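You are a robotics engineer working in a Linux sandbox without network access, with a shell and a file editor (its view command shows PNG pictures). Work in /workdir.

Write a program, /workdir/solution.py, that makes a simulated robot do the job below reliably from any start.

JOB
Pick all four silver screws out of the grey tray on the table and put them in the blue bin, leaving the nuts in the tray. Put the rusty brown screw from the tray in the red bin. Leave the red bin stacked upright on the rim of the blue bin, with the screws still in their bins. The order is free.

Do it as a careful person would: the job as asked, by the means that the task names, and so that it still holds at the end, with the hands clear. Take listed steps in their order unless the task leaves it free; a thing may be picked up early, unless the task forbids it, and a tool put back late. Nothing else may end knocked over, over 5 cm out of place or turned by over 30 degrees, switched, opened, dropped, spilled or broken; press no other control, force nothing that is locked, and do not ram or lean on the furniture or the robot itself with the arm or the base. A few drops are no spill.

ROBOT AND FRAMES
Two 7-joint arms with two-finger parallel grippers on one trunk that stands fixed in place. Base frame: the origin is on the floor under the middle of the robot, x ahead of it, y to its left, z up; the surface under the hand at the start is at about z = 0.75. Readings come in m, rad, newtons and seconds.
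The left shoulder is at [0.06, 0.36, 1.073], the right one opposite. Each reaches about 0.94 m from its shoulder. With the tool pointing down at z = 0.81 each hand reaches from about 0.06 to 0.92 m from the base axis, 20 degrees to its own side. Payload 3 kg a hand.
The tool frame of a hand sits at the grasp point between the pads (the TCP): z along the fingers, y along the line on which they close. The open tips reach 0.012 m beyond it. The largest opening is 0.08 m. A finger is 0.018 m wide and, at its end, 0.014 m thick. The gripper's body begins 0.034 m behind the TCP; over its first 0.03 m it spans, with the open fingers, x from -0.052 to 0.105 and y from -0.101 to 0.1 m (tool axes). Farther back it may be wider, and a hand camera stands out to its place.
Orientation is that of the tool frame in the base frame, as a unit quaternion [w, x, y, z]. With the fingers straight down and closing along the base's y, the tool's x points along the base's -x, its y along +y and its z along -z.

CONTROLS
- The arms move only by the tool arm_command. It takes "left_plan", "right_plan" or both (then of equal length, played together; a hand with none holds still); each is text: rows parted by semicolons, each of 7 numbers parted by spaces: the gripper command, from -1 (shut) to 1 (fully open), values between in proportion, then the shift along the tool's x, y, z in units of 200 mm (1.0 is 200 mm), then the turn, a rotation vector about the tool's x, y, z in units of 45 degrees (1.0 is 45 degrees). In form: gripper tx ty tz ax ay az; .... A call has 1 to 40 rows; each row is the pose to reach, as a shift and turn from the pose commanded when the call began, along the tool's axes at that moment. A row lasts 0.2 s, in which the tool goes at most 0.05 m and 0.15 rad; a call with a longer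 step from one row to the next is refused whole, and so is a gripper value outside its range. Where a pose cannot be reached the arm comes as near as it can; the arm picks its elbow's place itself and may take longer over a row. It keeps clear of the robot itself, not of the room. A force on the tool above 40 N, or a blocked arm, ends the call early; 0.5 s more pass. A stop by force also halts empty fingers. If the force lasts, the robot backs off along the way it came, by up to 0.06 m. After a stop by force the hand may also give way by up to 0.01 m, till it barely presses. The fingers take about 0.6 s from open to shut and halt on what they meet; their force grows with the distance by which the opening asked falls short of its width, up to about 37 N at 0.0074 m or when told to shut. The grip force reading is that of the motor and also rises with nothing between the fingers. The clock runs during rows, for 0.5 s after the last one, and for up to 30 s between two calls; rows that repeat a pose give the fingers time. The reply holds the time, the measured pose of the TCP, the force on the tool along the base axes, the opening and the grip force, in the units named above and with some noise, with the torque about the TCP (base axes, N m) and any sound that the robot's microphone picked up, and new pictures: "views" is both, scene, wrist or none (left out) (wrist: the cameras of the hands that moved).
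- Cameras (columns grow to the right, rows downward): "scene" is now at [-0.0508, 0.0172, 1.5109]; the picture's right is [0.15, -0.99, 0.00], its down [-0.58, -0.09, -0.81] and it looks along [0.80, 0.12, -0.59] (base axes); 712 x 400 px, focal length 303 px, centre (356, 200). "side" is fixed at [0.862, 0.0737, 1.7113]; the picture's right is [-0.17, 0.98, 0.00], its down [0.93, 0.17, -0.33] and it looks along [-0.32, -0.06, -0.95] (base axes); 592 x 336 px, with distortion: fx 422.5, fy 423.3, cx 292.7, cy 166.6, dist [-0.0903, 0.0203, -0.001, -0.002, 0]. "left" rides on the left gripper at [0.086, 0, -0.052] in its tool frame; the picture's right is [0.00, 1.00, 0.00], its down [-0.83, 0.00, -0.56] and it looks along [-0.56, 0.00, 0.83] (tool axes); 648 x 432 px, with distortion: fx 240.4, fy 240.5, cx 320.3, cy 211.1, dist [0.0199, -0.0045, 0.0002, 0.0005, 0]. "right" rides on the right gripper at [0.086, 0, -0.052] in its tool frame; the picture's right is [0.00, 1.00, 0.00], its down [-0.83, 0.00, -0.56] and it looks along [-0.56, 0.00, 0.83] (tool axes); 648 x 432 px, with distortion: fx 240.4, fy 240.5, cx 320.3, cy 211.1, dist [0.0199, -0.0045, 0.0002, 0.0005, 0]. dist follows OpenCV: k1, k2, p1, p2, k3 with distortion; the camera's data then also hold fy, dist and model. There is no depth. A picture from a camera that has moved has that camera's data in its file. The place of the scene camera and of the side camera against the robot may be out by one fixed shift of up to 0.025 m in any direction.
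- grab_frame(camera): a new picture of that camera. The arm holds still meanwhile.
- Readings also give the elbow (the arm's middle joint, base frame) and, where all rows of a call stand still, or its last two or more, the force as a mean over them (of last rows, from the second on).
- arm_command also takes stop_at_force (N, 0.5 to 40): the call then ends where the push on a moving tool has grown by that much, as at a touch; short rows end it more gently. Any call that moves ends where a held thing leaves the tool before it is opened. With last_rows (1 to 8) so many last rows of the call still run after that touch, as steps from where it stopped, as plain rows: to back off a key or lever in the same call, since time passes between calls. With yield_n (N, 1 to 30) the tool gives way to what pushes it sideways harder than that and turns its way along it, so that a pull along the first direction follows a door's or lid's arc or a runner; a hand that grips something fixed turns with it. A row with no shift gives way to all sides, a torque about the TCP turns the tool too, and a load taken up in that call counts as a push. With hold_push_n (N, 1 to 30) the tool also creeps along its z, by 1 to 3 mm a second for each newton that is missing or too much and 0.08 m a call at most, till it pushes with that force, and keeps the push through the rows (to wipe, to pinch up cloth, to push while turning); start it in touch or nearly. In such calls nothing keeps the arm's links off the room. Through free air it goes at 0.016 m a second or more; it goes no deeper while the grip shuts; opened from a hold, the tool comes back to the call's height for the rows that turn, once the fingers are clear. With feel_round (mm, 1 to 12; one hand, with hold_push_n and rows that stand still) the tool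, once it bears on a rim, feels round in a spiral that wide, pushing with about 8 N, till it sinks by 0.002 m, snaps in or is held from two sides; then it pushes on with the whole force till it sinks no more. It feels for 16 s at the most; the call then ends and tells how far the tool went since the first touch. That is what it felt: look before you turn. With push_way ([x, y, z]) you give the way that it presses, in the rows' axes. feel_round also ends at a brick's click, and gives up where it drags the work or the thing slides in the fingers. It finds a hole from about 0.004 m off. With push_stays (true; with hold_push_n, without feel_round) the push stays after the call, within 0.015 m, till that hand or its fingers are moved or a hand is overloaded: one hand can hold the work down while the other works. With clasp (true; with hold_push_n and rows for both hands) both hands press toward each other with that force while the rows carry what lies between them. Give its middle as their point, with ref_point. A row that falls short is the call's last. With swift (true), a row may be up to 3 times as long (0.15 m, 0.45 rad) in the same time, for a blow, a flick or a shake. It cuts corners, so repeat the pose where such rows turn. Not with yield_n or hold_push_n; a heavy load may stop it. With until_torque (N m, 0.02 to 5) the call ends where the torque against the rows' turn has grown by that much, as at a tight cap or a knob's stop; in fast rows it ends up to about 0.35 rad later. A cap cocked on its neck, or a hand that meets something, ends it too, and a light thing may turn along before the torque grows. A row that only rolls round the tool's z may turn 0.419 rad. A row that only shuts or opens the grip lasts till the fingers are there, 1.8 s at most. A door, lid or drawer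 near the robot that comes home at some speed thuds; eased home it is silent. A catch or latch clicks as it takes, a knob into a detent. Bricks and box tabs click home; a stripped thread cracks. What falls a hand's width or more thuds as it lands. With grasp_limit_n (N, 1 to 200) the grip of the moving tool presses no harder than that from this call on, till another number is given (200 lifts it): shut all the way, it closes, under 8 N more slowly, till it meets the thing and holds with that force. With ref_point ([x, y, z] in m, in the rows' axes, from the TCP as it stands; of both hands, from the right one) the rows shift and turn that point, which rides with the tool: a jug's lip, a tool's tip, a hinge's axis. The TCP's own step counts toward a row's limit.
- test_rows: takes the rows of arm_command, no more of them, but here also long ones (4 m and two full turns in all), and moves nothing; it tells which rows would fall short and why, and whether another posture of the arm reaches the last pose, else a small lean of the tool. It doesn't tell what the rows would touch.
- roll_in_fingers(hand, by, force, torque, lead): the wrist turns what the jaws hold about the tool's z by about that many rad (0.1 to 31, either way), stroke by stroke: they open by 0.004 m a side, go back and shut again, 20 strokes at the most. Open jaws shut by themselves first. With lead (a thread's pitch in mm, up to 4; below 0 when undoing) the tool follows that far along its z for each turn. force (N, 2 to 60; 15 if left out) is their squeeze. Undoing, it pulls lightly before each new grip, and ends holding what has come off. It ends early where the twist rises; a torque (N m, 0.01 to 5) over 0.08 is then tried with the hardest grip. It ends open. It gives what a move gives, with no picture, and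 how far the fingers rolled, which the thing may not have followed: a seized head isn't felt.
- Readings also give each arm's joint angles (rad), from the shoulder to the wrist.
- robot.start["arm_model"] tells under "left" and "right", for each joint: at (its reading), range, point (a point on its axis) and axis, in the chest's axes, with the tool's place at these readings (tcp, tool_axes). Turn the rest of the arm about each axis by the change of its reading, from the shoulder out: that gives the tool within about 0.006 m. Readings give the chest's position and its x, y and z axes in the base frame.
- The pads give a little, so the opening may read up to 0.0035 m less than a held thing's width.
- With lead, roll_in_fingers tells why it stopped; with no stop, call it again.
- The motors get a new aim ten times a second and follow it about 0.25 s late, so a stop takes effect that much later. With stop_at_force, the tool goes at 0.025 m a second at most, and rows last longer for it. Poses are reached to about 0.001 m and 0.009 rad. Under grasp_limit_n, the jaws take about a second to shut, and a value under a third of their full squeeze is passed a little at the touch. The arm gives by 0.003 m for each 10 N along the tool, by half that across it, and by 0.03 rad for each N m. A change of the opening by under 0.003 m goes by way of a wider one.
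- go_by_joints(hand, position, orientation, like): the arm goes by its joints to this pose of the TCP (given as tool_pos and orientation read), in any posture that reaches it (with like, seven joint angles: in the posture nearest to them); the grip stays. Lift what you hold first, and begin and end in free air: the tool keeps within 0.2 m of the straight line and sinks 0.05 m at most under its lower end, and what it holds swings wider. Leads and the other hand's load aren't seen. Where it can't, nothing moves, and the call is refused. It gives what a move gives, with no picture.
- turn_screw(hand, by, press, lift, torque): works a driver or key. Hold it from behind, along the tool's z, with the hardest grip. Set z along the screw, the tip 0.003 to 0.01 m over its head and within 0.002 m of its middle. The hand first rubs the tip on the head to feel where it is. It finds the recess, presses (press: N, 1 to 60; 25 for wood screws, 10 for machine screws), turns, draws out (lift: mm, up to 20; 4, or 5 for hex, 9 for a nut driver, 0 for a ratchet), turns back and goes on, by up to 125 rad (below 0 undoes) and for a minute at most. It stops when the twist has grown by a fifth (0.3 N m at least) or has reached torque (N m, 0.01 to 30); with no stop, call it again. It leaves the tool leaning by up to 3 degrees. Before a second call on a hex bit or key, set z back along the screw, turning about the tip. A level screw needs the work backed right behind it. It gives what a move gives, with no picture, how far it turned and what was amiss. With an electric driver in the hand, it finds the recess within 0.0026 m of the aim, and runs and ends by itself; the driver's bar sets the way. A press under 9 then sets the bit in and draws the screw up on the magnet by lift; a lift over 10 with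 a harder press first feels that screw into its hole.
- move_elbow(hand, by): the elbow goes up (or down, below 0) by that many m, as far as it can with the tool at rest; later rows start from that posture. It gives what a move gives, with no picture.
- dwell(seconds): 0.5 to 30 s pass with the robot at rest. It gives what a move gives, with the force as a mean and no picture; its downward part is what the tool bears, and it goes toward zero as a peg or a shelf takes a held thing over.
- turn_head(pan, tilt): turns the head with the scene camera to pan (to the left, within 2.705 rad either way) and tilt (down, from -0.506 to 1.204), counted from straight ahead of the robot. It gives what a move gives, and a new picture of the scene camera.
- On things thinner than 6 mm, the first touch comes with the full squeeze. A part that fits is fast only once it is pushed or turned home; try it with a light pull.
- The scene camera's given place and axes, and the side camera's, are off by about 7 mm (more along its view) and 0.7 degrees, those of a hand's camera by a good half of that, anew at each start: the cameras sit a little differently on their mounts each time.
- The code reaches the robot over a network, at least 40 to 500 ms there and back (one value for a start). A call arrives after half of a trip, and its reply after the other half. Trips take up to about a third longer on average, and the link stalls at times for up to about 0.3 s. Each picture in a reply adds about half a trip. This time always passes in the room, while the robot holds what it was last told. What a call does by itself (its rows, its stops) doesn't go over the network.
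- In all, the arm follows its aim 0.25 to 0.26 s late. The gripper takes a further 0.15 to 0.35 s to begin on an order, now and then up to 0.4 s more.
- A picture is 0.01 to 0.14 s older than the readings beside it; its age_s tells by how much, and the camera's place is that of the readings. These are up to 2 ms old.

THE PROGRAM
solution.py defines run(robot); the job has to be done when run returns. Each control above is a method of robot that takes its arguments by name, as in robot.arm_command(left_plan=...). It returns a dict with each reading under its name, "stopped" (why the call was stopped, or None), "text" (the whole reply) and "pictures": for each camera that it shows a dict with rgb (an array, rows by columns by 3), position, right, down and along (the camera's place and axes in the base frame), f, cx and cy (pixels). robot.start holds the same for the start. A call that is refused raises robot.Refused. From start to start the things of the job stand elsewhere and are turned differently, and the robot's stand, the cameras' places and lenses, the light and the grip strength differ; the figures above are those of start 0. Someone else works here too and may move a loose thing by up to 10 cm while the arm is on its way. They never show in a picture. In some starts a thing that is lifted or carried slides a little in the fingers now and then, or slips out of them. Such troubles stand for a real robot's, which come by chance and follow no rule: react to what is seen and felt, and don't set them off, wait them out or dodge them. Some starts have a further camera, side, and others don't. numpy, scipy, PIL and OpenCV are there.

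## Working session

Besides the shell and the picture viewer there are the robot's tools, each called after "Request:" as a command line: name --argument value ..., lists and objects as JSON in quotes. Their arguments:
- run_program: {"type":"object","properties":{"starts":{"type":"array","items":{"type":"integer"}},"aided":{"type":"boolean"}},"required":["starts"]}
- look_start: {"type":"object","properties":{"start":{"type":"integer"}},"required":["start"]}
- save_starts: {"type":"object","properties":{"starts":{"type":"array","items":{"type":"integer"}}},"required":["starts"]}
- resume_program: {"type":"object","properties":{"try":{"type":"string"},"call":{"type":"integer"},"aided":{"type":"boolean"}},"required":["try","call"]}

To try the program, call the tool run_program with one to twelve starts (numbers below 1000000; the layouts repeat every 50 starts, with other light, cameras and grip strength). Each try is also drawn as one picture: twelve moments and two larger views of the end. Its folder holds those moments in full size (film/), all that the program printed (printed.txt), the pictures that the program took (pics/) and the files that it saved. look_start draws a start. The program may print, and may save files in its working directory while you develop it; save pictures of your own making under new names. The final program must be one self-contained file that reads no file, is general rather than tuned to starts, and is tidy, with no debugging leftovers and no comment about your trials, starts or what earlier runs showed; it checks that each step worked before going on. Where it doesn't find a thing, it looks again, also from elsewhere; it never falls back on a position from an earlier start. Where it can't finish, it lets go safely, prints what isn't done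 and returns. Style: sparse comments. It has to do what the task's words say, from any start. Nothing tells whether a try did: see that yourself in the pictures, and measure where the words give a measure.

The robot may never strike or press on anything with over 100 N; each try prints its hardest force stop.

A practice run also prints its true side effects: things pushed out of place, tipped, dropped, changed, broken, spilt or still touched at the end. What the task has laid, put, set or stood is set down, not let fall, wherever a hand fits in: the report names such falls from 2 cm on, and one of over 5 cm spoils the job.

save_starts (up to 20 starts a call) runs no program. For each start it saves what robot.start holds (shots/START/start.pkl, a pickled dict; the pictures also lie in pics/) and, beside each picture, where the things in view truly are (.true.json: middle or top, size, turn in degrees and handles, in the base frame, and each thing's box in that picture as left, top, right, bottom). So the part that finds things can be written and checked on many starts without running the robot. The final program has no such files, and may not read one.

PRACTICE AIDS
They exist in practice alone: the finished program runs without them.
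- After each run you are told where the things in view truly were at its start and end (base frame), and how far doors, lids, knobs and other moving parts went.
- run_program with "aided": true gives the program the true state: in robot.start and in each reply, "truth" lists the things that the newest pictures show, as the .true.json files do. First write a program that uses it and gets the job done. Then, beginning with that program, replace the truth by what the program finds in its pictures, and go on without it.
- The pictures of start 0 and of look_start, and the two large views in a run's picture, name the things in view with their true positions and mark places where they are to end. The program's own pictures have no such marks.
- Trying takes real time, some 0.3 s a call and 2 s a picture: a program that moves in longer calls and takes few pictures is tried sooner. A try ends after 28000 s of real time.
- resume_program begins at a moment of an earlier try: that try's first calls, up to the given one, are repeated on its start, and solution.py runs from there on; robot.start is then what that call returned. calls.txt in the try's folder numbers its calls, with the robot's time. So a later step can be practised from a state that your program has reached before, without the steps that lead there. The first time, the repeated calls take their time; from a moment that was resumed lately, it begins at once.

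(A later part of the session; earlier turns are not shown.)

```bash
cd /workdir; cat src/a_head.py src/d_motion.py
```

```text
"""Sort the screws from the tray into the two bins and stack the red bin on the blue one."""
import collections
import copy
import functools
import itertools

import cv2
import numpy as np
from scipy.optimize import least_squares
from scipy.spatial.transform import Rotation

MM = 0.001
DEG = np.pi / 180
X, Y, UP = np.eye(3)
DOWN = np.diag([-1.0, 1.0, -1.0])
TABLE = 0.75
TALL = TABLE + 0.27

TRAY_OUTER = np.array([199, 149]) * MM
TRAY_INNER = np.array([183, 134]) * MM
FOAM_HALF = np.array([180, 132]) * MM
TRAY_RIM, FOAM = 118.5 * MM, 64 * MM

# A bin's frame: x toward its low front, z up from the middle of its footprint.
BIN_FRONT = [(48, 75), (53, 72.7), (60, 68.7), (65.6, 63), (71, 55), (75.5, 46), (83.3, 30)]
BIN_RIM, BIN_LEDGE, BIN_FLOOR = 75 * MM, 69.5 * MM, 3 * MM
BIN_FOOT = 47.5 * MM


class Trouble(Exception):
    """A step did not work; the caller may try again."""


# ---------------------------------------------------------------- geometry

def turn(vector):
    return Rotation.from_rotvec(vector).as_matrix()


def about(axis, angle):
    return turn(np.multiply.outer(angle, axis))


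def rotation_vector(R):
    return Rotation.from_matrix(R).as_rotvec()


def wrap(angle):
    return (angle + np.pi) % (2 * np.pi) - np.pi


def norm(vector):
    return np.linalg.norm(vector, axis=-1)


def grid(*axes):
    return np.array(list(itertools.product(*axes)), float)


def span(limit, step):
    return np.arange(-limit, limit + step / 2, step)


class Pose:
    """One pose, or an array of them."""

    def __init__(self, p, R):
        self.p, self.R = np.array(p, float), np.array(R, float)

    def __getitem__(self, index):
        return Pose(self.p[index], self.R[index])

    def __matmul__(self, other):
        return Pose(self.p + (self.R @ other.p[..., None])[..., 0], self.R @ other.R)

    def apply(self, points):
        turned = points @ np.swapaxes(self.R, -1, -2)
        return turned + (self.p if self.p.ndim < 2 or np.ndim(points) < 2 else self.p[:, None])

    def local(self, points):
        return (points - self.p) @ self.R

    def inverse(self):
        return Pose(-self.R.T @ self.p, self.R.T)

    def shifted(self, shift):
        return Pose(self.p + shift, self.R)

    def nudged(self, step):
        """Shifted by step[:3] and turned by step[3:] in its own axes."""
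        step = np.asarray(step, float)
        return self @ Pose(step[..., :3], turn(step[..., 3:]))

    def step_to(self, other):
        return np.concatenate([self.local(other.p), rotation_vector(self.R.T @ other.R)], axis=-1)


SAME = Pose(np.zeros(3), np.eye(3))


def line(start, end, pace=0.035):
    step = start.step_to(end)
    count = int(max(norm(step[:3]), norm(step[3:]) * 0.27) / pace) + 1
    return [start.nudged(step * (k + 1) / count) for k in range(count)]


def likeness(poses, pose):
    return np.exp(-(norm(poses.p - pose.p) / 0.05) ** 2 - 6 * (3 - (poses.R * pose.R).sum(axis=(-1, -2))))


def prism(outline, axis, low, high):
    return np.vstack([np.insert(np.array(outline, float), axis, end, axis=1) for end in (low, high)])


def bin_pieces():
    """Convex pieces that together give a bin's outline."""
    corner = [(-73.5 - 11.5 * np.sin(a), 39.5 + 11.5 * np.cos(a)) for a in np.linspace(0, np.pi / 2, 5)]
    edge = [[a, b, (b[0] - 4, b[1] - 3), (a[0] - 4, a[1] - 3)] for a, b in zip(BIN_FRONT, BIN_FRONT[1:])]
    cheek = [(u - 1, z - 1) for u, z in BIN_FRONT[:-1]] + [(76, 36), (40, 39.5), (40, 68)]
    pieces = [prism([(u, s * v) for u, v in corner + [(-70, 51)] for s in (1, -1)], 2, 68, 75),
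              prism([(-75, 0), (52, 0), (81.5, 28), (72, 46), (-75, 46)], 1, -41, 41),
              prism([(-78, 0), (-70, 0), (-70, 68), (-78, 68)], 1, -38, 38),
              np.vstack([prism(edge[-1], 1, -51, 51), prism([(85, 21.5), (80, 21.5)], 1, -43, 43)])]
    for s in (1, -1):
        pieces += [prism([(-74, 68), (-74, 75), (48, 75), (48, 68)], 1, s * 38, s * 51),
                   prism([(-75, 0), (45, 0), (45, 68), (-75, 68)], 1, s * 38, s * 41),
                   prism(cheek, 1, s * 38, s * 48.4)]
        pieces += [prism(quad, 1, s * 44, s * 51) for quad in edge[:-1]]
        pieces += [prism([(u - 10.5, s * 40), (u - 4, s * 47.8), (u + 4, s * 47.8), (u + 10.5, s * 40)], 2, 0, 68)
                   for u in (-62, -12, 38)]
    return [piece * MM for piece in pieces]


def rod(*rings):
    """Corners of a body of revolution about x, from (place, radius) pairs in mm."""
    return np.array([(x, r * np.cos(a), r * np.sin(a)) for x, r in rings for a in np.arange(12) * 30 * DEG]) * MM


def frame(x, y, behind):
    """Points round a rectangle that lies `behind` mm behind the TCP."""
    xs, ys = (np.linspace(low, high, int(np.ceil((high - low) / 8)) + 1) for low, high in (x, y))
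    return np.vstack([grid(xs, y, [-behind]), grid(x, ys[1:-1], [-behind])]) * MM


def fingers(opening):
    pad = opening / 2 / MM
    one = np.vstack([frame((-9, 9), (pad, pad + 14), -12), frame((-10, 10), (pad, pad + 17), 4),
                     frame((-11, 11), (pad, pad + 26), 18), frame((-11, 11), (pad, pad + 26), 34)])
    return [one, one * [1, -1, 1]]


def attitudes(yaw, pitch=0.0, roll=0.0):
    """The tool pointing down, rolled about its x, pitched, then yawed."""
    return about(UP, yaw) @ about(Y, pitch) @ about(X, roll) @ DOWN


HAND = np.vstack([frame((-17, 17), (-95, 95), 34), frame((-23, 23), (-101, 101), 41),
                  frame((-32, 32), (-101, 101), 72), frame((-52, -20), (-20, 20), 44.5),
                  frame((45, 65), (-10, 10), 72), *(frame((70, 104), (-20, 20), z) for z in (49, 57, 65, 75)),
                  rod((-110, 50), (-170, 55), (-230, 60))[:, ::-1]])
CAMERA = np.array([86, 0, -52]) * MM
TIP = 12 * MM
EMPTY, SCREW_OPENING, BIN_OPENING = 2.5 * MM, 22 * MM, 32 * MM
NOTHING = np.zeros((0, 3))
YAWS = np.arange(0, 360, 15) * DEG



# ---------------------------------------------------------------- room and arms

class Ground:
    """Heights over the table: the boxes, the small parts, and whatever has not been seen to be free."""

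    CORNER, CELL, SIZE, COARSE = np.array([-0.1, -0.88]), 2 * MM, (640, 880), 4

    def __init__(self):
        index = np.moveaxis(np.indices(self.SIZE), 0, -1)
        self.cells = np.dstack([self.CORNER + (index + 0.5) * self.CELL, np.full(self.SIZE, TABLE)])
        self.coarse = self.cells[self.COARSE // 2::self.COARSE, self.COARSE // 2::self.COARSE]
        # Right before the robot there is room to move, though not for certain a table to put things on.
        self.unknown = np.where(self.coarse[..., 0] < 0.3, TABLE + 2 * MM, TALL)
        self.build([], [])

    def carve(self, view, boxes):
        """A ray that reaches the wood, or a known box, has crossed free air."""
        free = view.wood
        boxes = sorted(boxes, key=lambda box: box.pose.p[2] + box.top)
        for z in np.arange(TABLE, TALL, 0.015):
            while boxes and boxes[0].pose.p[2] + boxes[0].top <= z + MM:
                free = free | (view.draw(boxes.pop(0).placed()) & ~view.covered)
            sure = morph(morph(free, cv2.MORPH_CLOSE, 2), cv2.MORPH_ERODE, 2)
            higher = self.unknown > z
            seen = sample(sure, view.project(self.coarse[higher] + UP * (z - TABLE))) > 0.9
            self.unknown[higher] = np.where(seen, z, self.unknown[higher])

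    def lose(self, box):
        """The box may now be anywhere near its last place."""
        near = box.covers(self.coarse, 0.1)
        self.unknown[near] = np.maximum(self.unknown[near], box.pose.p[2] + box.top)
        box.pose = None

    def build(self, boxes, parts):
        for box in boxes:
            self.unknown[box.covers(self.coarse, 6 * MM)] = TABLE
        for part in parts:
            self.unknown[norm(self.coarse - part.spot) < 0.03] = TABLE
        height = np.kron(cv2.dilate(self.unknown, disc(1)), np.ones((self.COARSE, self.COARSE)))
        for box in boxes:
            under = box.covers(self.cells)
            u, v, _ = box.pose.local(self.cells[under]).T
            top = box.pose.apply(np.column_stack([u, v, box.relief(u, v)]))[:, 2]
            height[under] = np.maximum(height[under], top)
        height = cv2.dilate(height, disc(1))
        for part in parts:
            points = np.vstack(part.pieces)
            under = fill(self.SIZE, [((points[:, :2] - self.CORNER) / self.CELL - 0.5)[:, ::-1]])
            height[under] = np.maximum(height[under], points[:, 2].max())
        self.tight, self.wide = (cv2.dilate(height.astype(np.float32), disc(cells)) for cells in (1, 8))

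    def at(self, points, wide=False):
        i, j = (np.clip((points[..., k] - self.CORNER[k]) / self.CELL, 0, self.SIZE[k] - 1).astype(int) for k in (0, 1))
        return (self.wide if wide else self.tight)[i, j]

    def clearance(self, poses, cloud, wide=False):
        """How far each pose can sink before a point of the cloud touches."""
        gaps = [np.zeros(0)]
        for first in range(0, len(poses.p), 1000):
            points = poses[first:first + 1000].apply(cloud)
            gaps.append((points[..., 2] - self.at(points, wide)).min(axis=1))
        return np.concatenate(gaps)


class Arm:
    WRIST_BEHIND, WRIST_ASIDE, LENGTH, ROOMY, ACROSS = 0.207, 0.088, 0.714, 0.4, 0.28
    SLOW = 14 * MM
    # Passes over the tray and the bins even if they have been moved.
    CRUISE = TABLE + TRAY_RIM + TIP + 0.02

    def __init__(self, robot, side, ground):
        self.robot, self.side, self.ground = robot, side, ground
        self.sign = 1 if side == "left" else -1
        model = robot.start["arm_model"][side]
        self.shoulder = np.add(robot.start["chest position"], model["point"][0])
        self.spin_range = model["range"][6]
        self.read(robot.start)
        self.aim, self.grip = self.tool, self.opening
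        self.load, self.rest = NOTHING, None
        self.mount, self.tilts = SAME, 0
        self.blocked = []

    def read(self, reply):
        w, x, y, z = reply[self.side + "_orientation"]
        self.tool = Pose(reply[self.side + "_tool_pos"], Rotation.from_quat([x, y, z, w]).as_matrix())
        self.opening = reply[self.side + "_opening"]

    def holds(self):
        return self.rest is not None and self.opening > EMPTY

    def picture(self):
        return self.robot.grab_frame(camera=self.side)["pictures"][self.side]

    def calibrate(self):
        best = 0.0
        for _ in range(3):
            mount, share = Pads().mount(self.picture(), self.tool, self.opening)
            if share > max(best, 0.6):
                self.mount, best = mount, share
            if share > 0.9:
                return
            self.park()
        raise Trouble(f"the {self.side} camera does not show the finger pads well")

    def learn_tilt(self, angles):
        self.tilts += 1
        self.mount = self.mount @ tilt_about_pads(angles / self.tilts)

    def view(self):
        own = fingers(self.opening) + [grid((-30, 18), (-100, 100), (-34, -36)) * MM, self.load]
        return View(self.picture(), self.mount, [self.tool.apply(piece) for piece in own])

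    def cloud(self, opening=None):
        return np.vstack([HAND, self.load] + fingers(max(self.grip, self.opening) if opening is None else opening))

    def chart(self, poses):
        """The wrist's bearing and distance from the shoulder, the tool's height and lean, the last joint's angle."""
        pointing = poses.R[..., 2]
        axis = np.cross(-UP, pointing)
        lean = axis * (np.arccos(np.clip(-pointing[..., 2], -1, 1)) / np.maximum(norm(axis), 1e-9))[..., None]
        flat = turn(-lean) @ poses.R @ DOWN
        wrist = poses.p - self.WRIST_BEHIND * pointing - self.shoulder
        bearing, middle = np.arctan2(wrist[..., 1], wrist[..., 0]), np.mean(self.spin_range)
        spin = middle + wrap(self.sign * (np.arctan2(flat[..., 1, 0], flat[..., 0, 0]) - bearing) - middle)
        return np.stack([bearing, norm(wrist[..., :2]), poses.p[..., 2], lean[..., 0], lean[..., 1], spin], axis=-1)

    def unchart(self, way):
        bearing, radius, height, *lean, spin = way.T
        R = turn(np.column_stack([*lean, 0 * spin])) @ attitudes(bearing + self.sign * spin)
        p = self.shoulder + about(UP, bearing) @ X * radius[:, None] + self.WRIST_BEHIND * R[..., 2]
        return Pose(np.column_stack([p[:, :2], height]), R)

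    def strain(self, poses):
        """A cost for coming near the arm's limits or a pose that it has failed at; infinite beyond the limits."""
        pointing = poses.R[..., 2]
        wrist = poses.p - self.WRIST_BEHIND * pointing - self.shoulder
        along = (wrist * pointing).sum(axis=-1)
        spare = self.LENGTH - np.hypot(along, norm(np.cross(wrist, pointing)) - self.WRIST_ASIDE)
        spin = self.chart(poses)[..., 5]
        spare_spin = np.minimum(spin - self.spin_range[0], self.spin_range[1] - spin) - 0.15
        cost = 3 * np.exp(-np.abs(spare) / 0.008) + 3 * np.exp(-np.abs(spare_spin) / 0.3)
        cost += (np.maximum(self.ROOMY - norm(wrist), 0) / 0.04) ** 2
        cost += (np.maximum(-self.sign * poses.p[..., 1] - self.ACROSS, 0) / 0.06) ** 2
        cost += sum(5 * likeness(poses, pose) for pose in self.blocked)
        return np.where((spare > 0) & (spare_spin > 0), cost, np.inf)

    def effort(self, poses):
        return self.strain(poses) + 0.2 * np.abs(self.chart(poses)[..., 5] - self.chart(self.aim)[5])

    def route(self, start, goal, margin=0.02):
        """A way round the shoulder that keeps the hand and its load above the ground."""
        ends = self.chart(start), self.chart(goal)
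        count = 3 * int(max(np.abs(ends[1] - ends[0]) / [0.04, 0.025, 1, 0.11, 0.11, 0.11]) + 1)
        way, steps = np.linspace(*ends, count + 1), np.arange(count + 1)
        outward = np.minimum(ends[0][1] + 0.01 * steps, ends[1][1] + 0.01 * steps[::-1])
        way[:, 1] = np.maximum(way[:, 1], np.minimum(outward, self.ROOMY))
        needed = way[:, 2] - self.ground.clearance(self.unchart(way), self.cloud(), wide=True) + margin
        apart = np.abs(np.subtract.outer(steps, steps))
        needed = (needed - 0.01 * np.maximum(apart - 3, 0)).max(axis=1)
        way[:, 2] = np.maximum(way[:, 2], np.maximum(needed, self.CRUISE))
        corners = [start, *self.unchart(way[::3]), goal]
        return [pose for a, b in zip(corners, corners[1:]) for pose in line(a, b)]

    def plan(self, poses):
        steps = np.array([self.aim.step_to(pose) for pose in poses])
        for before, step in zip(steps[:, 3:], steps[1:, 3:]):
            if norm(step - before) > np.pi:
                step *= 1 - 2 * np.pi / norm(step)
        grip = np.clip(self.grip / 0.04 - 1, -1, 1)
        rows = (" ".join(f"{n:.5f}" for n in (grip, *step)) for step in steps / np.repeat([0.2, 45 * DEG], 3))
        return {self.side + "_plan": ";".join(rows)}

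    def reaches(self, goal, height):
        poses = self.route(self.aim, goal.shifted(UP * height)) + [goal]
        thinned = poses[::-1][::len(poses) // 40 + 1][::-1]
        return "fall short" not in self.robot.test_rows(**self.plan(thinned))["text"]

    def follow(self, poses, **options):
        """Go through the poses; tells whether the hand touched something on the way."""
        for first in range(0, len(poses), 40):
            rows = poses[first:first + 40]
            reply = self.robot.arm_command(**self.plan(rows), **options)
            self.read(reply)
            stopped = reply["stopped"] or ""
            error, way = rows[-1].step_to(self.tool), norm(rows[-1].p - self.aim.p)
            short = stopped or norm(error[:3]) > 5 * MM + 0.015 * way or norm(error[3:]) > 0.04
            self.aim = self.tool if short else rows[-1].nudged(error * (way + 0.07) / (way + 0.2))
            if self.rest and "left the tool" in stopped:
                self.set_grip(0)
            if self.rest and not self.holds():
                raise Trouble("the load slipped out of the fingers")
            if "as much as was asked" in stopped:
                return True
            if short:
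                self.blocked.append(poses[-1])
                raise Trouble(f"the {self.side} arm did not get to its goal")
        return False

    def feel(self, goal, force=2.5):
        """Go straight toward the goal, slowly at the end; tells whether the hand touched something first.

        A touch well short of the goal counts only if it comes twice."""
        for _ in range(2):
            way = goal.p - self.aim.p
            near = goal.shifted(-way * self.SLOW / norm(way)) if norm(way) > self.SLOW else self.aim
            touched = self.follow(line(self.aim, near) + line(near, goal, MM), stop_at_force=force)
            if norm(goal.p - self.aim.p) < self.SLOW:
                break
        return touched

    def rise(self, height):
        self.follow(line(self.aim, self.aim.shifted(UP * height)))

    def set_grip(self, opening, force=200):
        self.grip = opening
        for _ in range(3):
            reply = self.robot.arm_command(**self.plan([self.aim] * 4), grasp_limit_n=force)
            self.read(reply)
            if not reply["stopped"]:
                break
            self.aim = self.tool

    def shut(self, hard=True):
        """Close gently, so that the thing can slide to the middle, then squeeze."""
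        self.set_grip(0, 7)
        if hard:
            self.set_grip(0)

    def freeing(self):
        return max(SCREW_OPENING, self.opening + 9 * MM)

    def unload(self):
        self.load, self.rest = NOTHING, None

    def release(self, opening, height):
        self.unload()
        self.set_grip(opening)
        self.rise(height)

    def hover(self, goals, cost, height=0.0, later=()):
        """Go to `height` over the cheapest goal whose later poses are in reach too; returns that goal's index."""
        self.read(self.robot.move_elbow(hand=self.side, by=0.3))
        cost = np.array(cost, float)
        for _ in range(min(np.isfinite(cost).sum(), 20)):
            best = cost.argmin()
            for poses, above in ((goals, height), *later):
                if not self.reaches(poses[best], above):
                    self.blocked.append(poses[best])
                    cost += 5 * likeness(poses, poses[best])
                    cost[best] = np.inf
                    break
            else:
                self.follow(self.route(self.aim, goals[best].shifted(UP * height)))
                return best
        raise Trouble(f"the {self.side} arm cannot get there")

    def park(self):
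        home = self.shoulder + [0.33, 0.2 * self.sign, 0.05]
        if norm(home - self.aim.p) > 0.01:
            poses = Pose(np.tile(home, (len(YAWS), 1)), attitudes(YAWS))
            self.hover(poses, self.effort(poses))
```

```bash
cd /workdir; cat src/e_job.py
```

```text
# ---------------------------------------------------------------- choosing poses

SLANT = 24 * DEG
HIGHEST_FALL = 0.047
# The cost of passing a screw to the other arm by way of the table.
RELAY = 4
# Stacked, the red bin has more play toward the blue one's open front than toward its back wall.
FORWARD = 2.5 * MM


def leaning(R):
    return np.arccos(np.clip(-R[..., 2, 2], -1, 1))


def vantages(arm, target, distance, unlike, slant):
    """Poses from which the hand's camera sees the target, past its load and from another side than `unlike` did."""
    yaw, pitch, angle, far = grid(YAWS, np.arange(-30, 16, 15) * DEG, np.array([12, 22, 32]) * DEG,
                                  distance * np.array([1, 1.2, 1.45, 1.75, 2.1])).T
    R = attitudes(yaw, pitch)
    aside = np.clip(12 * arm.load[:, 1].mean(), -0.55, 0.55) if len(arm.load) else 0.0
    ray = (R @ about(Y, -angle) @ about(X, aside))[..., 2]
    poses = Pose(target - ray * far[:, None] - R @ CAMERA, R)
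    cost = 5 * np.log(far / distance) + ((angle - pitch - slant) / (15 * DEG)) ** 2
    cost += np.abs(pitch) * (1.5 + 10 * abs(aside))
    for view in unlike:
        earlier = (target - view.pose.p) / norm(target - view.pose.p)
        cost += 5 * np.maximum(1 - norm(ray - earlier) / 0.7, 0)
    cost[arm.ground.clearance(poses, arm.cloud(), wide=True) < 0.015] = np.inf
    return poses, cost + arm.effort(poses)


class Hold:
    """A way to take a screw: the jaws' turns against it, their opening, the place along it, the widest it can be.

    Only a hold on the shank is firm; squeezed hard at its head, a screw may spring out."""

    def __init__(self, turns, opening, along, widest, cost):
        self.turns, self.cost, self.firm = np.array(turns) * DEG, cost, widest <= 8
        self.opening, self.along, self.widest = opening * MM, along * MM, widest * MM

    def poses(self, arm, screw):
        pitches = np.outer([1, -1], [6, 12, 17, 22, 28] + [36, 44] * (not on_foam(screw.spot))) * DEG
        R = attitudes(*grid(screw.yaw + self.turns, np.append(0, pitches), span(15 * DEG, 1.5 * DEG)).T)
        spot, axis = screw.pose.apply(X * self.along), screw.pose.R[:, 0]
        low_side = R[..., 0] * np.clip(-R[:, 2:, 0] * 25, -6, 6) * MM
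        poses = Pose(spot - R[..., 2] * TIP - low_side * (not self.firm), R)
        tips = np.vstack(fingers(self.opening))
        air = 9 * MM if screw.form == "standing" else 0
        poses.p[:, 2] += screw.spot[2] + air - poses.apply(tips)[..., 2].min(axis=1)
        pinched = spot + np.outer(low_side @ axis, axis) * self.firm
        bite = TIP - ((pinched - poses.p) * R[..., 2]).sum(axis=1)
        cost = self.cost + 4 * np.exp(-bite / (1.5 * MM)) + (leaning(R) / (20 * DEG)) ** 2 + arm.effort(poses)
        cost[bite < (1.2 if self.firm else -0.5) * MM] = np.inf
        able = np.isfinite(cost)
        swept = np.vstack([tips] + fingers(max(self.opening - 0.016, 0)) + [HAND + UP * 1.5 * MM])
        cost[able] += np.where(arm.ground.clearance(poses[able], swept) > -0.3 * MM, 0, np.inf)
        return poses, cost


HOLDS = {"standing": [Hold(range(0, 360, 15), 22, -8, 8, 0)],
         "lying": [Hold([0, 180], 16, -6, 7.5, 0), Hold([0, 180], 16, -9, 7.5, 1), Hold([0, 180], 19, 9, 13, 4),
                   Hold([20, -20, 160, 200], 22, 0, 13, 6), Hold(range(0, 360, 15), 35, 0, 27, 8)]}


def fall(poses, load, bin):
    """How far a screw would fall to the bin's floor."""
    return poses.apply(load)[..., 2].mean(axis=-1) - bin.pose.p[2] - BIN_FLOOR - Part.REST["lying"][1]


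def landing(poses, load, bin):
    return bin.pose.local(poses.apply(load).mean(axis=-2))[..., :2]


def releases(arm, bin, load, opening):
    """Poses that bring the load as near the bin's floor as the hand can go, beside the screws already there."""
    R = bin.pose.R @ attitudes(*grid(YAWS, span(30 * DEG, 10 * DEG), span(24 * DEG, 8 * DEG)).T)
    spots = bin.pose.apply(grid([-30, -5, 20, 28, 36], [-8, 0, 8], [0]) * MM + UP * 0.03)
    R, spots = np.repeat(R, len(spots), axis=0), np.tile(spots, (len(R), 1))
    poses = Pose(spots - R[..., 2] * TIP, R)
    poses = poses[np.isfinite(arm.strain(poses))]
    poses.p[:, 2] -= arm.ground.clearance(poses, np.vstack([HAND, load] + fingers(opening))) - 2.5 * MM
    height = fall(poses, load, bin)
    cost = np.maximum(height - 0.011, 0) / 0.003 + (leaning(poses.R) / (20 * DEG)) ** 2 + arm.effort(poses)
    cost += sum(4 * np.exp(-(norm(landing(poses, load, bin) - spot) / (8 * MM)) ** 2) for spot in bin.taken)
    return poses, np.where(height < HIGHEST_FALL - 2 * MM, cost, np.inf)


def bin_grips():
    """Tool poses, in a bin's frame, that pinch a side wall at its middle rib."""
    side, yaw, pitch = grid([1, -1], [0, np.pi], span(28 * DEG, 4 * DEG)).T
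    return Pose(np.column_stack([side * 0 - 12, side * 43.2, 51 + 8 * np.abs(pitch)]) * MM, attitudes(yaw, pitch))


def seat(blue, side, outward=0.0, height=BIN_LEDGE, roll=0.0):
    """The red bin over the blue one, rolled about its feet on the gripped side."""
    feet = np.multiply.outer(side, Y * BIN_FOOT)
    R = about(X, -side * roll)
    shift = np.multiply.outer(side, Y * outward) + [FORWARD, 0, height]
    return blue.pose @ Pose(feet - (R @ feet[..., None])[..., 0] + shift, R)


# ---------------------------------------------------------------- the job

class Job:
    def __init__(self, robot):
        self.robot, self.ground = robot, Ground()
        self.arms = [Arm(robot, side, self.ground) for side in ("left", "right")]
        self.tray, self.red, self.blue = Tray(), Bin("red"), Bin("blue")
        self.bins = {"silver": self.blue, "rusty": self.red}
        self.missing = {"silver": 4, "rusty": 1}
        self.stacked, self.turns, self.carried = False, 0, None
        self.last_view, self.fruitless, self.searches, self.looks_left = None, [], 0, 0
        self.parts, self.strays, self.misses = [], [], []

    # ------------------------------------------------------------ looking

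    def boxes(self):
        return [box for box in (self.tray, self.red, self.blue) if box.pose]

    def update(self, without=None):
        self.ground.build(self.boxes(), [part for part in self.parts if part is not without])

    def nearest_arm(self, point):
        return min(self.arms, key=lambda arm: norm(point - arm.shoulder))

    def other(self, arm):
        return self.arms[arm is self.arms[0]]

    def look(self, arm, target, distance, unlike=(), slant=SLANT):
        self.looks_left -= 1
        self.other(arm).park()
        arm.hover(*vantages(arm, target, distance, [*unlike, *self.fruitless], slant))
        self.last_view = arm.view()
        self.ground.carve(self.last_view, self.boxes())
        self.update()
        return self.last_view

    def look_twice(self, arm, target, distance, slant=SLANT):
        first = self.look(arm, target, distance, (), slant)
        return [first, self.look(arm, target, distance, [first], slant)]

    def hints(self, box):
        """Where the box may be: where it was, where the head sees it, where a hand sees it."""
        if box.pose:
            yield box.pose
            self.ground.lose(box)
            self.update()
        for arm in self.arms:
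            arm.park()
        for pan in (0.15, 0.7, -0.5):
            yield from box.guesses(View(self.robot.turn_head(pan=pan, tilt=0.85)["pictures"]["scene"]))[:1]
        for spot in grid([0.4, 0.7], [0.4, 0.1, -0.3], [TABLE]):
            yield from box.guesses(self.look(self.nearest_arm(spot), spot, 0.38))[:2]

    def measure(self, box, pose, arm, looks, slant):
        """Fit the box to one view after another, till there are enough or it does not fit."""
        views = []
        for _ in range(looks):
            views.append(self.look(arm, pose.apply(UP * box.patch_level), box.distance, views, slant))
            fit = box.find(views, pose)
            pose = fit.pose
            if fit.share < 0.6:
                break
        return fit, views

    def locate(self, box, arm=None, looks=2, slant=SLANT):
        """Measure the box's pose with a hand's camera; returns the views."""
        for pose in self.hints(box):
            for _ in range(2):
                looker = arm or self.nearest_arm(pose.p)
                fit, views = self.measure(box, pose, looker, looks, slant)
                if fit.share >= 0.6 and (looks > 1 or norm(fit.pose.p - pose.p) < 0.015):
                    if looks > 1:
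                        looker.learn_tilt(fit.tilt)
                    box.pose = fit.pose
                    self.update()
                    return [view.tilted(fit.tilt) for view in views]
                pose, share, _ = box.find(views[-1:], fit.pose)
                if share < 0.4:
                    break
        raise Trouble(f"the {box.name} was not found")

    def confirm(self, arm, bin, goal):
        """A last look from just above a bin; returns the goal, moved along with the bin."""
        fit = bin.refine([arm.view()], bin.pose, bin.FLAT, (5, 3))
        if fit.share < 0.4 or norm(fit.pose.p - bin.pose.p) > 6 * MM:
            raise Trouble(f"the {bin.name} has moved")
        return fit.pose @ bin.pose.inverse() @ goal

    def scan(self, views, middle, radius, forms=FORMS):
        if on_foam(middle):
            masks = [self.tray.shape(view, self.tray.pose, 3 * MM) for view in views]
        else:
            boxes = [piece for box in self.boxes() for piece in box.placed()]
            masks = [morph(view.wood, cv2.MORPH_CLOSE, 12) & ~morph(view.draw(boxes), cv2.MORPH_DILATE, 3)
                     for view in views]
        return find_parts(views, [mask & ~view.covered for mask, view in zip(masks, views)], middle, radius, forms)

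    def survey(self, colour):
        """Find the parts in the tray and round the spots where a screw was lost, farther out each time in vain."""
        views = self.locate(self.tray, looks=3)
        self.parts = self.scan(views, np.append(self.tray.pose.p[:2], TABLE + FOAM), 0.22)
        aside = about(UP, 2.4 * self.searches) @ X * 0.1 * np.sqrt(self.searches)
        for spot in filter(on_bench, [stray + aside for stray in self.strays]):
            found = self.scan(self.look_twice(self.nearest_arm(spot), spot, 0.2), spot, 0.15)
            self.parts = distinct(self.parts + found, 5 * MM)
        self.update()
        self.searches = 0 if self.screws(colour) else self.searches + 1
        if self.searches:
            raise Trouble(f"no {colour} screw is in sight")

    def missed(self, screw):
        """The holds that have failed at this screw's place."""
        return [hold for spot, hold in self.misses if norm(spot - screw.spot) < 8 * MM]

    def screws(self, colour):
        screws = [part for part in self.parts if part.form != "nut" and part.colour == colour]
        screws.sort(key=lambda screw: 0.06 * len(self.missed(screw)) - screw.score)
        return screws

    # ------------------------------------------------------------ screws

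    def onward(self, bin):
        """For each arm, the cost of setting a screw down in the bin."""
        return {arm: releases(arm, bin, UP[None] * 8 * MM, SCREW_OPENING)[1].min(initial=99) for arm in self.arms}

    def plan_pick(self, screw):
        """The arm and the hold, if there is one; an arm that also reaches well into the bin is preferred."""
        self.update(without=screw)
        options, onward = [], self.onward(self.bins[screw.colour])
        for arm in self.arms:
            cost, hold = min(((hold.poses(arm, screw)[1].min() + 1.5 * self.missed(screw).count(hold), hold)
                              for hold in HOLDS[screw.form]), key=lambda option: option[0])
            if np.isfinite(cost):
                options.append((cost + min(onward[arm], onward[self.other(arm)] + 2 * RELAY), arm, hold))
        self.update()
        return min(options, key=lambda option: option[0])[1:] if options else (self.nearest_arm(screw.spot), None)

    def give_up(self, screw, reason):
        self.parts = []
        self.misses.append((screw.spot, None))
        raise Trouble(reason)

    def examine(self, screw):
        """The screw as two close views show it."""
        arm = self.plan_pick(screw)[0]
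        seen = self.scan(self.look_twice(arm, screw.spot, 0.15), screw.spot, 0.06)
        self.parts = [part for part in self.parts if norm(part.spot - screw.spot) > 0.045]
        self.parts = distinct(self.parts + [part for part in seen if norm(part.spot - screw.spot) < 0.05], 5 * MM)
        for part in self.screws(screw.colour):
            if norm(part.spot - screw.spot) < 0.03 and part.score > SURE:
                return part
        self.give_up(screw, "no screw lies where one was seen")

    def pick(self, screw):
        screw = self.examine(screw)
        arm, hold = self.plan_pick(screw)
        if not hold:
            self.give_up(screw, "no hand can take hold of the screw")
        self.misses.append((screw.spot, hold))
        self.other(arm).park()
        self.update(without=screw)
        poses, cost = hold.poses(arm, screw)
        self.update()
        arm.grip = hold.opening
        goal = poses[arm.hover(poses, cost, 0.06)]
        close = self.scan([arm.view()], screw.spot, 0.03, [(screw.form, screw.yaw)])
        shift = min((part.spot - screw.spot for part in close), key=norm, default=X)
        if norm(shift) > 6 * MM:
            self.give_up(screw, "the screw has moved")
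        # A single view is sure only across the jaws.
        across = goal.R[:, 1] * [1, 1, 0]
        shift = across * (shift @ across)
        goal = goal.shifted(shift)
        arm.follow(line(arm.aim, goal.shifted(UP * 0.03)))
        touched = arm.feel(goal if screw.form == "standing" else goal.shifted(-UP * 3 * MM))
        if not touched or arm.tool.p[2] < goal.p[2] + 3 * MM:
            if touched and not on_foam(screw.spot):
                arm.rise(0.7 * MM)
            arm.shut(hold.firm)
        if arm.grip or not EMPTY < arm.opening < hold.widest:
            arm.release(hold.opening, 0.04)
            raise Trouble("the fingers did not close on a screw")
        self.parts.remove(screw)
        self.update()
        arm.load = (arm.tool.inverse() @ screw.pose.shifted(shift)).apply(np.vstack(Part.SCREW)[::2])
        arm.rest, self.carried = arm.tool.shifted(-screw.spot - shift), screw
        if not hold.firm:
            self.move_aside(arm, screw, hold)
        if arm.holds():
            if not on_foam(screw.spot):
                self.strays = sorted(self.strays, key=lambda spot: norm(spot - screw.spot))[1:]
            arm.rise(0.03)
        return arm

    def better_place(self, arm, screw):
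        """The held screw at a free spot nearby where it can be taken firmly, and the low way there; or None."""
        options, onward, firm = [], self.onward(self.bins[screw.colour]), HOLDS[screw.form][0]
        patch, cloud = grid(*[span(12 * MM, 12 * MM)] * 2, [0]), arm.cloud()
        for shift in grid(*[span(0.09, 0.015)] * 2, [0]):
            moved = Part(screw.form, screw.yaw, screw.spot + shift, screw.score, screw.colour)
            level = np.abs(self.ground.at(moved.spot + patch, wide=True) - screw.spot[2]).max() < 3 * MM
            way = arm.aim.shifted(np.outer(np.linspace(0, 1, 20), shift))
            way.R = np.tile(way.R, (20, 1, 1))
            gaps = self.ground.clearance(way, cloud)
            if level and gaps[-1] > -3 * MM and gaps.min() > -0.025:
                lift = 5 * MM - min(gaps.min(), 0)
                cost = min(firm.poses(taker, moved)[1].min() + min(onward[taker], 2 * RELAY) for taker in self.arms)
                cost += arm.strain(way[-1]) + 100 * lift + 5 * norm(shift)
                options.append((cost, moved, way[-1], lift))
        cost, *best = min(options, key=lambda option: option[0], default=[np.inf])
        return best if np.isfinite(cost) else None

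    def move_aside(self, arm, screw, hold):
        best = self.better_place(arm, screw)
        if best:
            moved, goal, lift = best
            arm.rise(lift)
            arm.follow(line(arm.aim, goal.shifted(UP * lift), 0.01))
            arm.feel(goal)
            self.parts.append(moved)
            self.update()
            arm.release(hold.opening, 0.04)

    def lower_into(self, arm, bin):
        poses, cost = releases(arm, bin, arm.load, arm.freeing())
        goal = self.confirm(arm, bin, poses[arm.hover(poses, cost, 0.085)])
        arm.follow(line(arm.aim, goal.shifted(UP * 0.06)))
        arm.feel(goal, 3)
        if fall(arm.tool, arm.load, bin) > HIGHEST_FALL:
            arm.blocked.append(goal)
            raise Trouble(f"the hand met something over the {bin.name}")
        bin.taken.append(landing(arm.tool, arm.load, bin))
        arm.release(arm.freeing(), 0.07)

    def deposit(self, arm, bin):
        """Put the screw in the bin, and see from above that it has arrived."""
        before, = self.locate(bin, arm, looks=1, slant=5 * DEG)
        vantage = arm.aim
        self.attempt(self.lower_into, arm, bin)
        if not arm.holds():
            spot = arm.tool.p
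            arm.unload()
            self.attempt(arm.hover, vantage[None], [0])
            if bin.change(before, arm.view()) < 25 * MM ** 2:
                self.lose_screw(spot)
                raise Trouble(f"the screw has not arrived in the {bin.name}")
            self.missing[self.carried.colour] -= 1

    def lose_screw(self, point):
        self.strays.append(np.append(point[:2], TABLE))
        self.parts = []

    def set_down(self, arm):
        """Put the load on the bare table where both arms reach it; the red bin turned like the blue one."""
        bulky = self.carried is self.red
        middle = np.array([0.42, 0.15 * arm.sign * bulky, TABLE])
        self.look(arm, middle, 0.3)
        room = cv2.distanceTransform((self.ground.tight < TABLE + MM).astype(np.uint8), cv2.DIST_L2, 3) * Ground.CELL
        x, y, yaw = grid(np.arange(0.28, 0.7, 0.03), span(0.48, 0.03), YAWS).T
        places = Pose(np.column_stack([x, y, np.full(len(x), TABLE)]), about(UP, yaw))
        poses = places @ arm.rest
        free = sample(room, ((places.p[:, :2] - Ground.CORNER) / Ground.CELL)[:, ::-1])
        free = np.min([free] + [norm(places.p - spot) for spot in self.strays], axis=0)
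        cost = arm.effort(poses) + 40 * np.maximum(0.14 - free, 0) + 8 * norm(places.p - middle)
        if bulky and self.blue.pose:
            cost += norm(places.R[..., 0] - self.blue.pose.R[:, 0])
        able = np.isfinite(cost) & (free > 0.04)
        able[able] = self.ground.clearance(poses[able], arm.cloud(BIN_OPENING), wide=True) > -3 * MM
        best = arm.hover(poses, np.where(able, cost, np.inf), 0.04)
        if not arm.feel(poses[best].shifted(-UP * (0.008 if bulky else 0.012))) \
                or arm.tool.p[2] > poses.p[best, 2] + 0.025:
            arm.blocked.append(poses[best])
            raise Trouble("the table was not felt under the load")
        if bulky:
            self.red.pose = places[best]
        else:
            self.strays.append(places.p[best])
            self.parts.append(Part(self.carried.form, self.carried.yaw + yaw[best], places.p[best], 1.0,
                                   self.carried.colour))
        self.update()
        arm.release(BIN_OPENING if bulky else arm.freeing(), 0.06)

    def bring(self, colour):
        bin = self.bins[colour]
        if not bin.pose:
            self.locate(bin)
        if not self.screws(colour):
            self.survey(colour)
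        # Lying screws go first: a screw left standing in the bin is in the way of the next.
        arm = self.pick(min(self.screws(colour)[:self.missing[colour]],
                            key=lambda screw: (on_foam(screw.spot), len(self.missed(screw)), screw.form != "lying")))
        onward = self.onward(bin)
        if onward[arm] < onward[self.other(arm)] + RELAY or not on_foam(self.carried.spot):
            for _ in range(3):
                if arm.holds():
                    self.attempt(self.deposit, arm, bin)

    # ------------------------------------------------------------ stacking

    def plan_grip(self):
        """An arm, the costs of its grips and the poses that follow; none follow if the bin must first be turned."""
        grips, options = bin_grips(), []
        sides = np.sign(grips.p[:, 1])
        cloud = np.vstack([HAND] + fingers(BIN_OPENING))
        stages = [self.red.pose @ grips, seat(self.blue, sides, -3 * MM, BIN_LEDGE, 5 * DEG) @ grips,
                  seat(self.blue, sides, 5 * MM) @ grips]
        barred = [np.where(self.ground.clearance(poses, cloud) < MM, np.inf, 0) for poses in stages]
        for arm in self.arms:
            take, tilted, level = (arm.strain(poses) + bar for poses, bar in zip(stages, barred))
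            take += (leaning(grips.R) / (12 * DEG)) ** 2
            options += [(arm, take + tilted + level, [(stages[1], 0.03), (stages[2], 0.01)]),
                        (arm, take + 14 + 20 * self.turns, [])]
        return min(options, key=lambda option: option[1].min())

    def take_red(self, arm, cost, later):
        self.other(arm).park()
        arm.grip = BIN_OPENING
        grip = bin_grips()[arm.hover(self.red.pose @ bin_grips(), cost, 0.075, later)]
        goal = self.confirm(arm, self.red, self.red.pose @ grip)
        arm.follow(line(arm.aim, goal.shifted(UP * 0.045)))
        if not arm.feel(goal, 3):
            arm.shut()
        if not 4 * MM < arm.opening < 14 * MM:
            arm.blocked.append(goal)
            arm.release(BIN_OPENING, 0.05)
            raise Trouble("the fingers did not close on the red bin's wall")
        arm.rest, self.carried = grip, self.red
        arm.load = grip.local(self.red.cloud())
        self.red.pose = None
        self.update()
        arm.rise(0.03)

    def place_red(self, arm):
        """Stand the near feet on the blue bin's ledge, hold them against its wall and lower the far ones."""
        self.locate(self.blue, arm, looks=1)
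        grip = arm.rest
        side = np.sign(grip.p[1])

        def tool(*args):
            return seat(self.blue, side, *args) @ grip

        def feet():
            return arm.tool.apply(grip.local(Y * side * BIN_FOOT))[2] - TABLE

        arm.hover(tool(-3 * MM, BIN_LEDGE, 5 * DEG)[None], [0], 0.025)
        touched, ledge = arm.feel(tool(-3 * MM, BIN_LEDGE - 5 * MM, 5 * DEG), 2), feet()
        if touched and abs(ledge - BIN_LEDGE) < 3 * MM:
            arm.follow([tool(-3 * MM, ledge + 2 * MM, 5 * DEG)])
            arm.feel(tool(2.5 * MM, ledge + 2 * MM, 5 * DEG), 6)
            arm.feel(tool(4 * MM, ledge + 2 * MM, 0), 4)
            if arm.feel(tool(4.5 * MM, ledge - 3 * MM, 0), 2) and feet() < ledge + 1.8 * MM:
                self.blue.pose = self.blue.pose.nudged([0, side * 3 * MM, 0, 0, 0, 0])
                self.red.pose = seat(self.blue, side)
                self.update()
                arm.release(BIN_OPENING, 0.06)
                return
        arm.rise(0.025)
        raise Trouble("the red bin's feet did not sink into the blue bin's rim")

    def check_stack(self):
        middle = self.red.pose.apply(UP * 0.02)
        views = self.look_twice(self.nearest_arm(middle), middle, 0.22, 48 * DEG)
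        pose, share, _ = self.red.refine(views, self.red.pose, Bin.FREE, (16, 10, 5, 3, 3))
        if share < 0.4:
            self.ground.lose(self.red)
            raise Trouble("the red bin is not on the blue one")
        for view in views:
            view.covered |= morph(view.draw(self.red.placed(pose)), cv2.MORPH_DILATE, 4)
        self.red.pose = pose
        self.blue.pose, share, _ = self.blue.refine(views, self.blue.pose, Bin.FLAT)
        self.update()
        error = np.abs(seat(self.blue, 1).step_to(pose))
        if share < 0.5 or (error > [6 * MM, 4 * MM, 3 * MM, 1.8 * DEG, 1.7 * DEG, 2.5 * DEG]).any():
            raise Trouble("the red bin sits askew on the blue one")
        self.stacked = True

    def stack(self):
        if not self.red.pose or self.red.pose.p[2] < TABLE + 0.02:
            self.locate(self.blue)
            self.locate(self.red)
        arm, cost, later = self.plan_grip()
        self.take_red(arm, cost, later)
        if not later:
            self.turns += 1
        elif any(arm.holds() and self.attempt(self.place_red, arm) for _ in range(2)):
            self.check_stack()

    # ------------------------------------------------------------ all of it

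    def attempt(self, step, *args):
        try:
            step(*args)
            return True
        except (Trouble, self.robot.Refused) as trouble:
            print(trouble)
            return False

    def empty_hands(self):
        for arm in self.arms:
            if arm.holds():
                self.set_down(arm)
            elif arm.rest:
                arm.unload()
                if self.carried is not self.red:
                    self.lose_screw(arm.tool.p)

    def persist(self, step, done, tries):
        """Repeat the step till done; after a failure, look from other sides."""
        self.fruitless, self.searches, self.looks_left = [], 0, 7 * tries
        for _ in range(tries):
            if self.attempt(self.empty_hands) and not done() and self.looks_left > 0:
                worked = self.attempt(step)
                self.fruitless = [] if worked or not self.last_view else self.fruitless[-1:] + [self.last_view]

    def do(self):
        for arm in self.arms:
            self.attempt(arm.calibrate)
        for bin in self.bins.values():
            self.attempt(self.locate, bin)
        for colour, tries in (("silver", 16), ("rusty", 8)):
            self.persist(lambda: self.bring(colour), lambda: not self.missing[colour], tries)
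        self.persist(self.stack, lambda: self.stacked, 8)
        self.attempt(self.empty_hands)
        for arm in self.arms:
            self.attempt(arm.park)
        for colour, count in self.missing.items():
            if count:
                print(f"Not done: {count} {colour} screw(s) not put in the {self.bins[colour].name}.")
        if not self.stacked:
            print("Not done: the red bin is not stacked on the blue bin.")


def run(robot):
    Job(robot).do()
```

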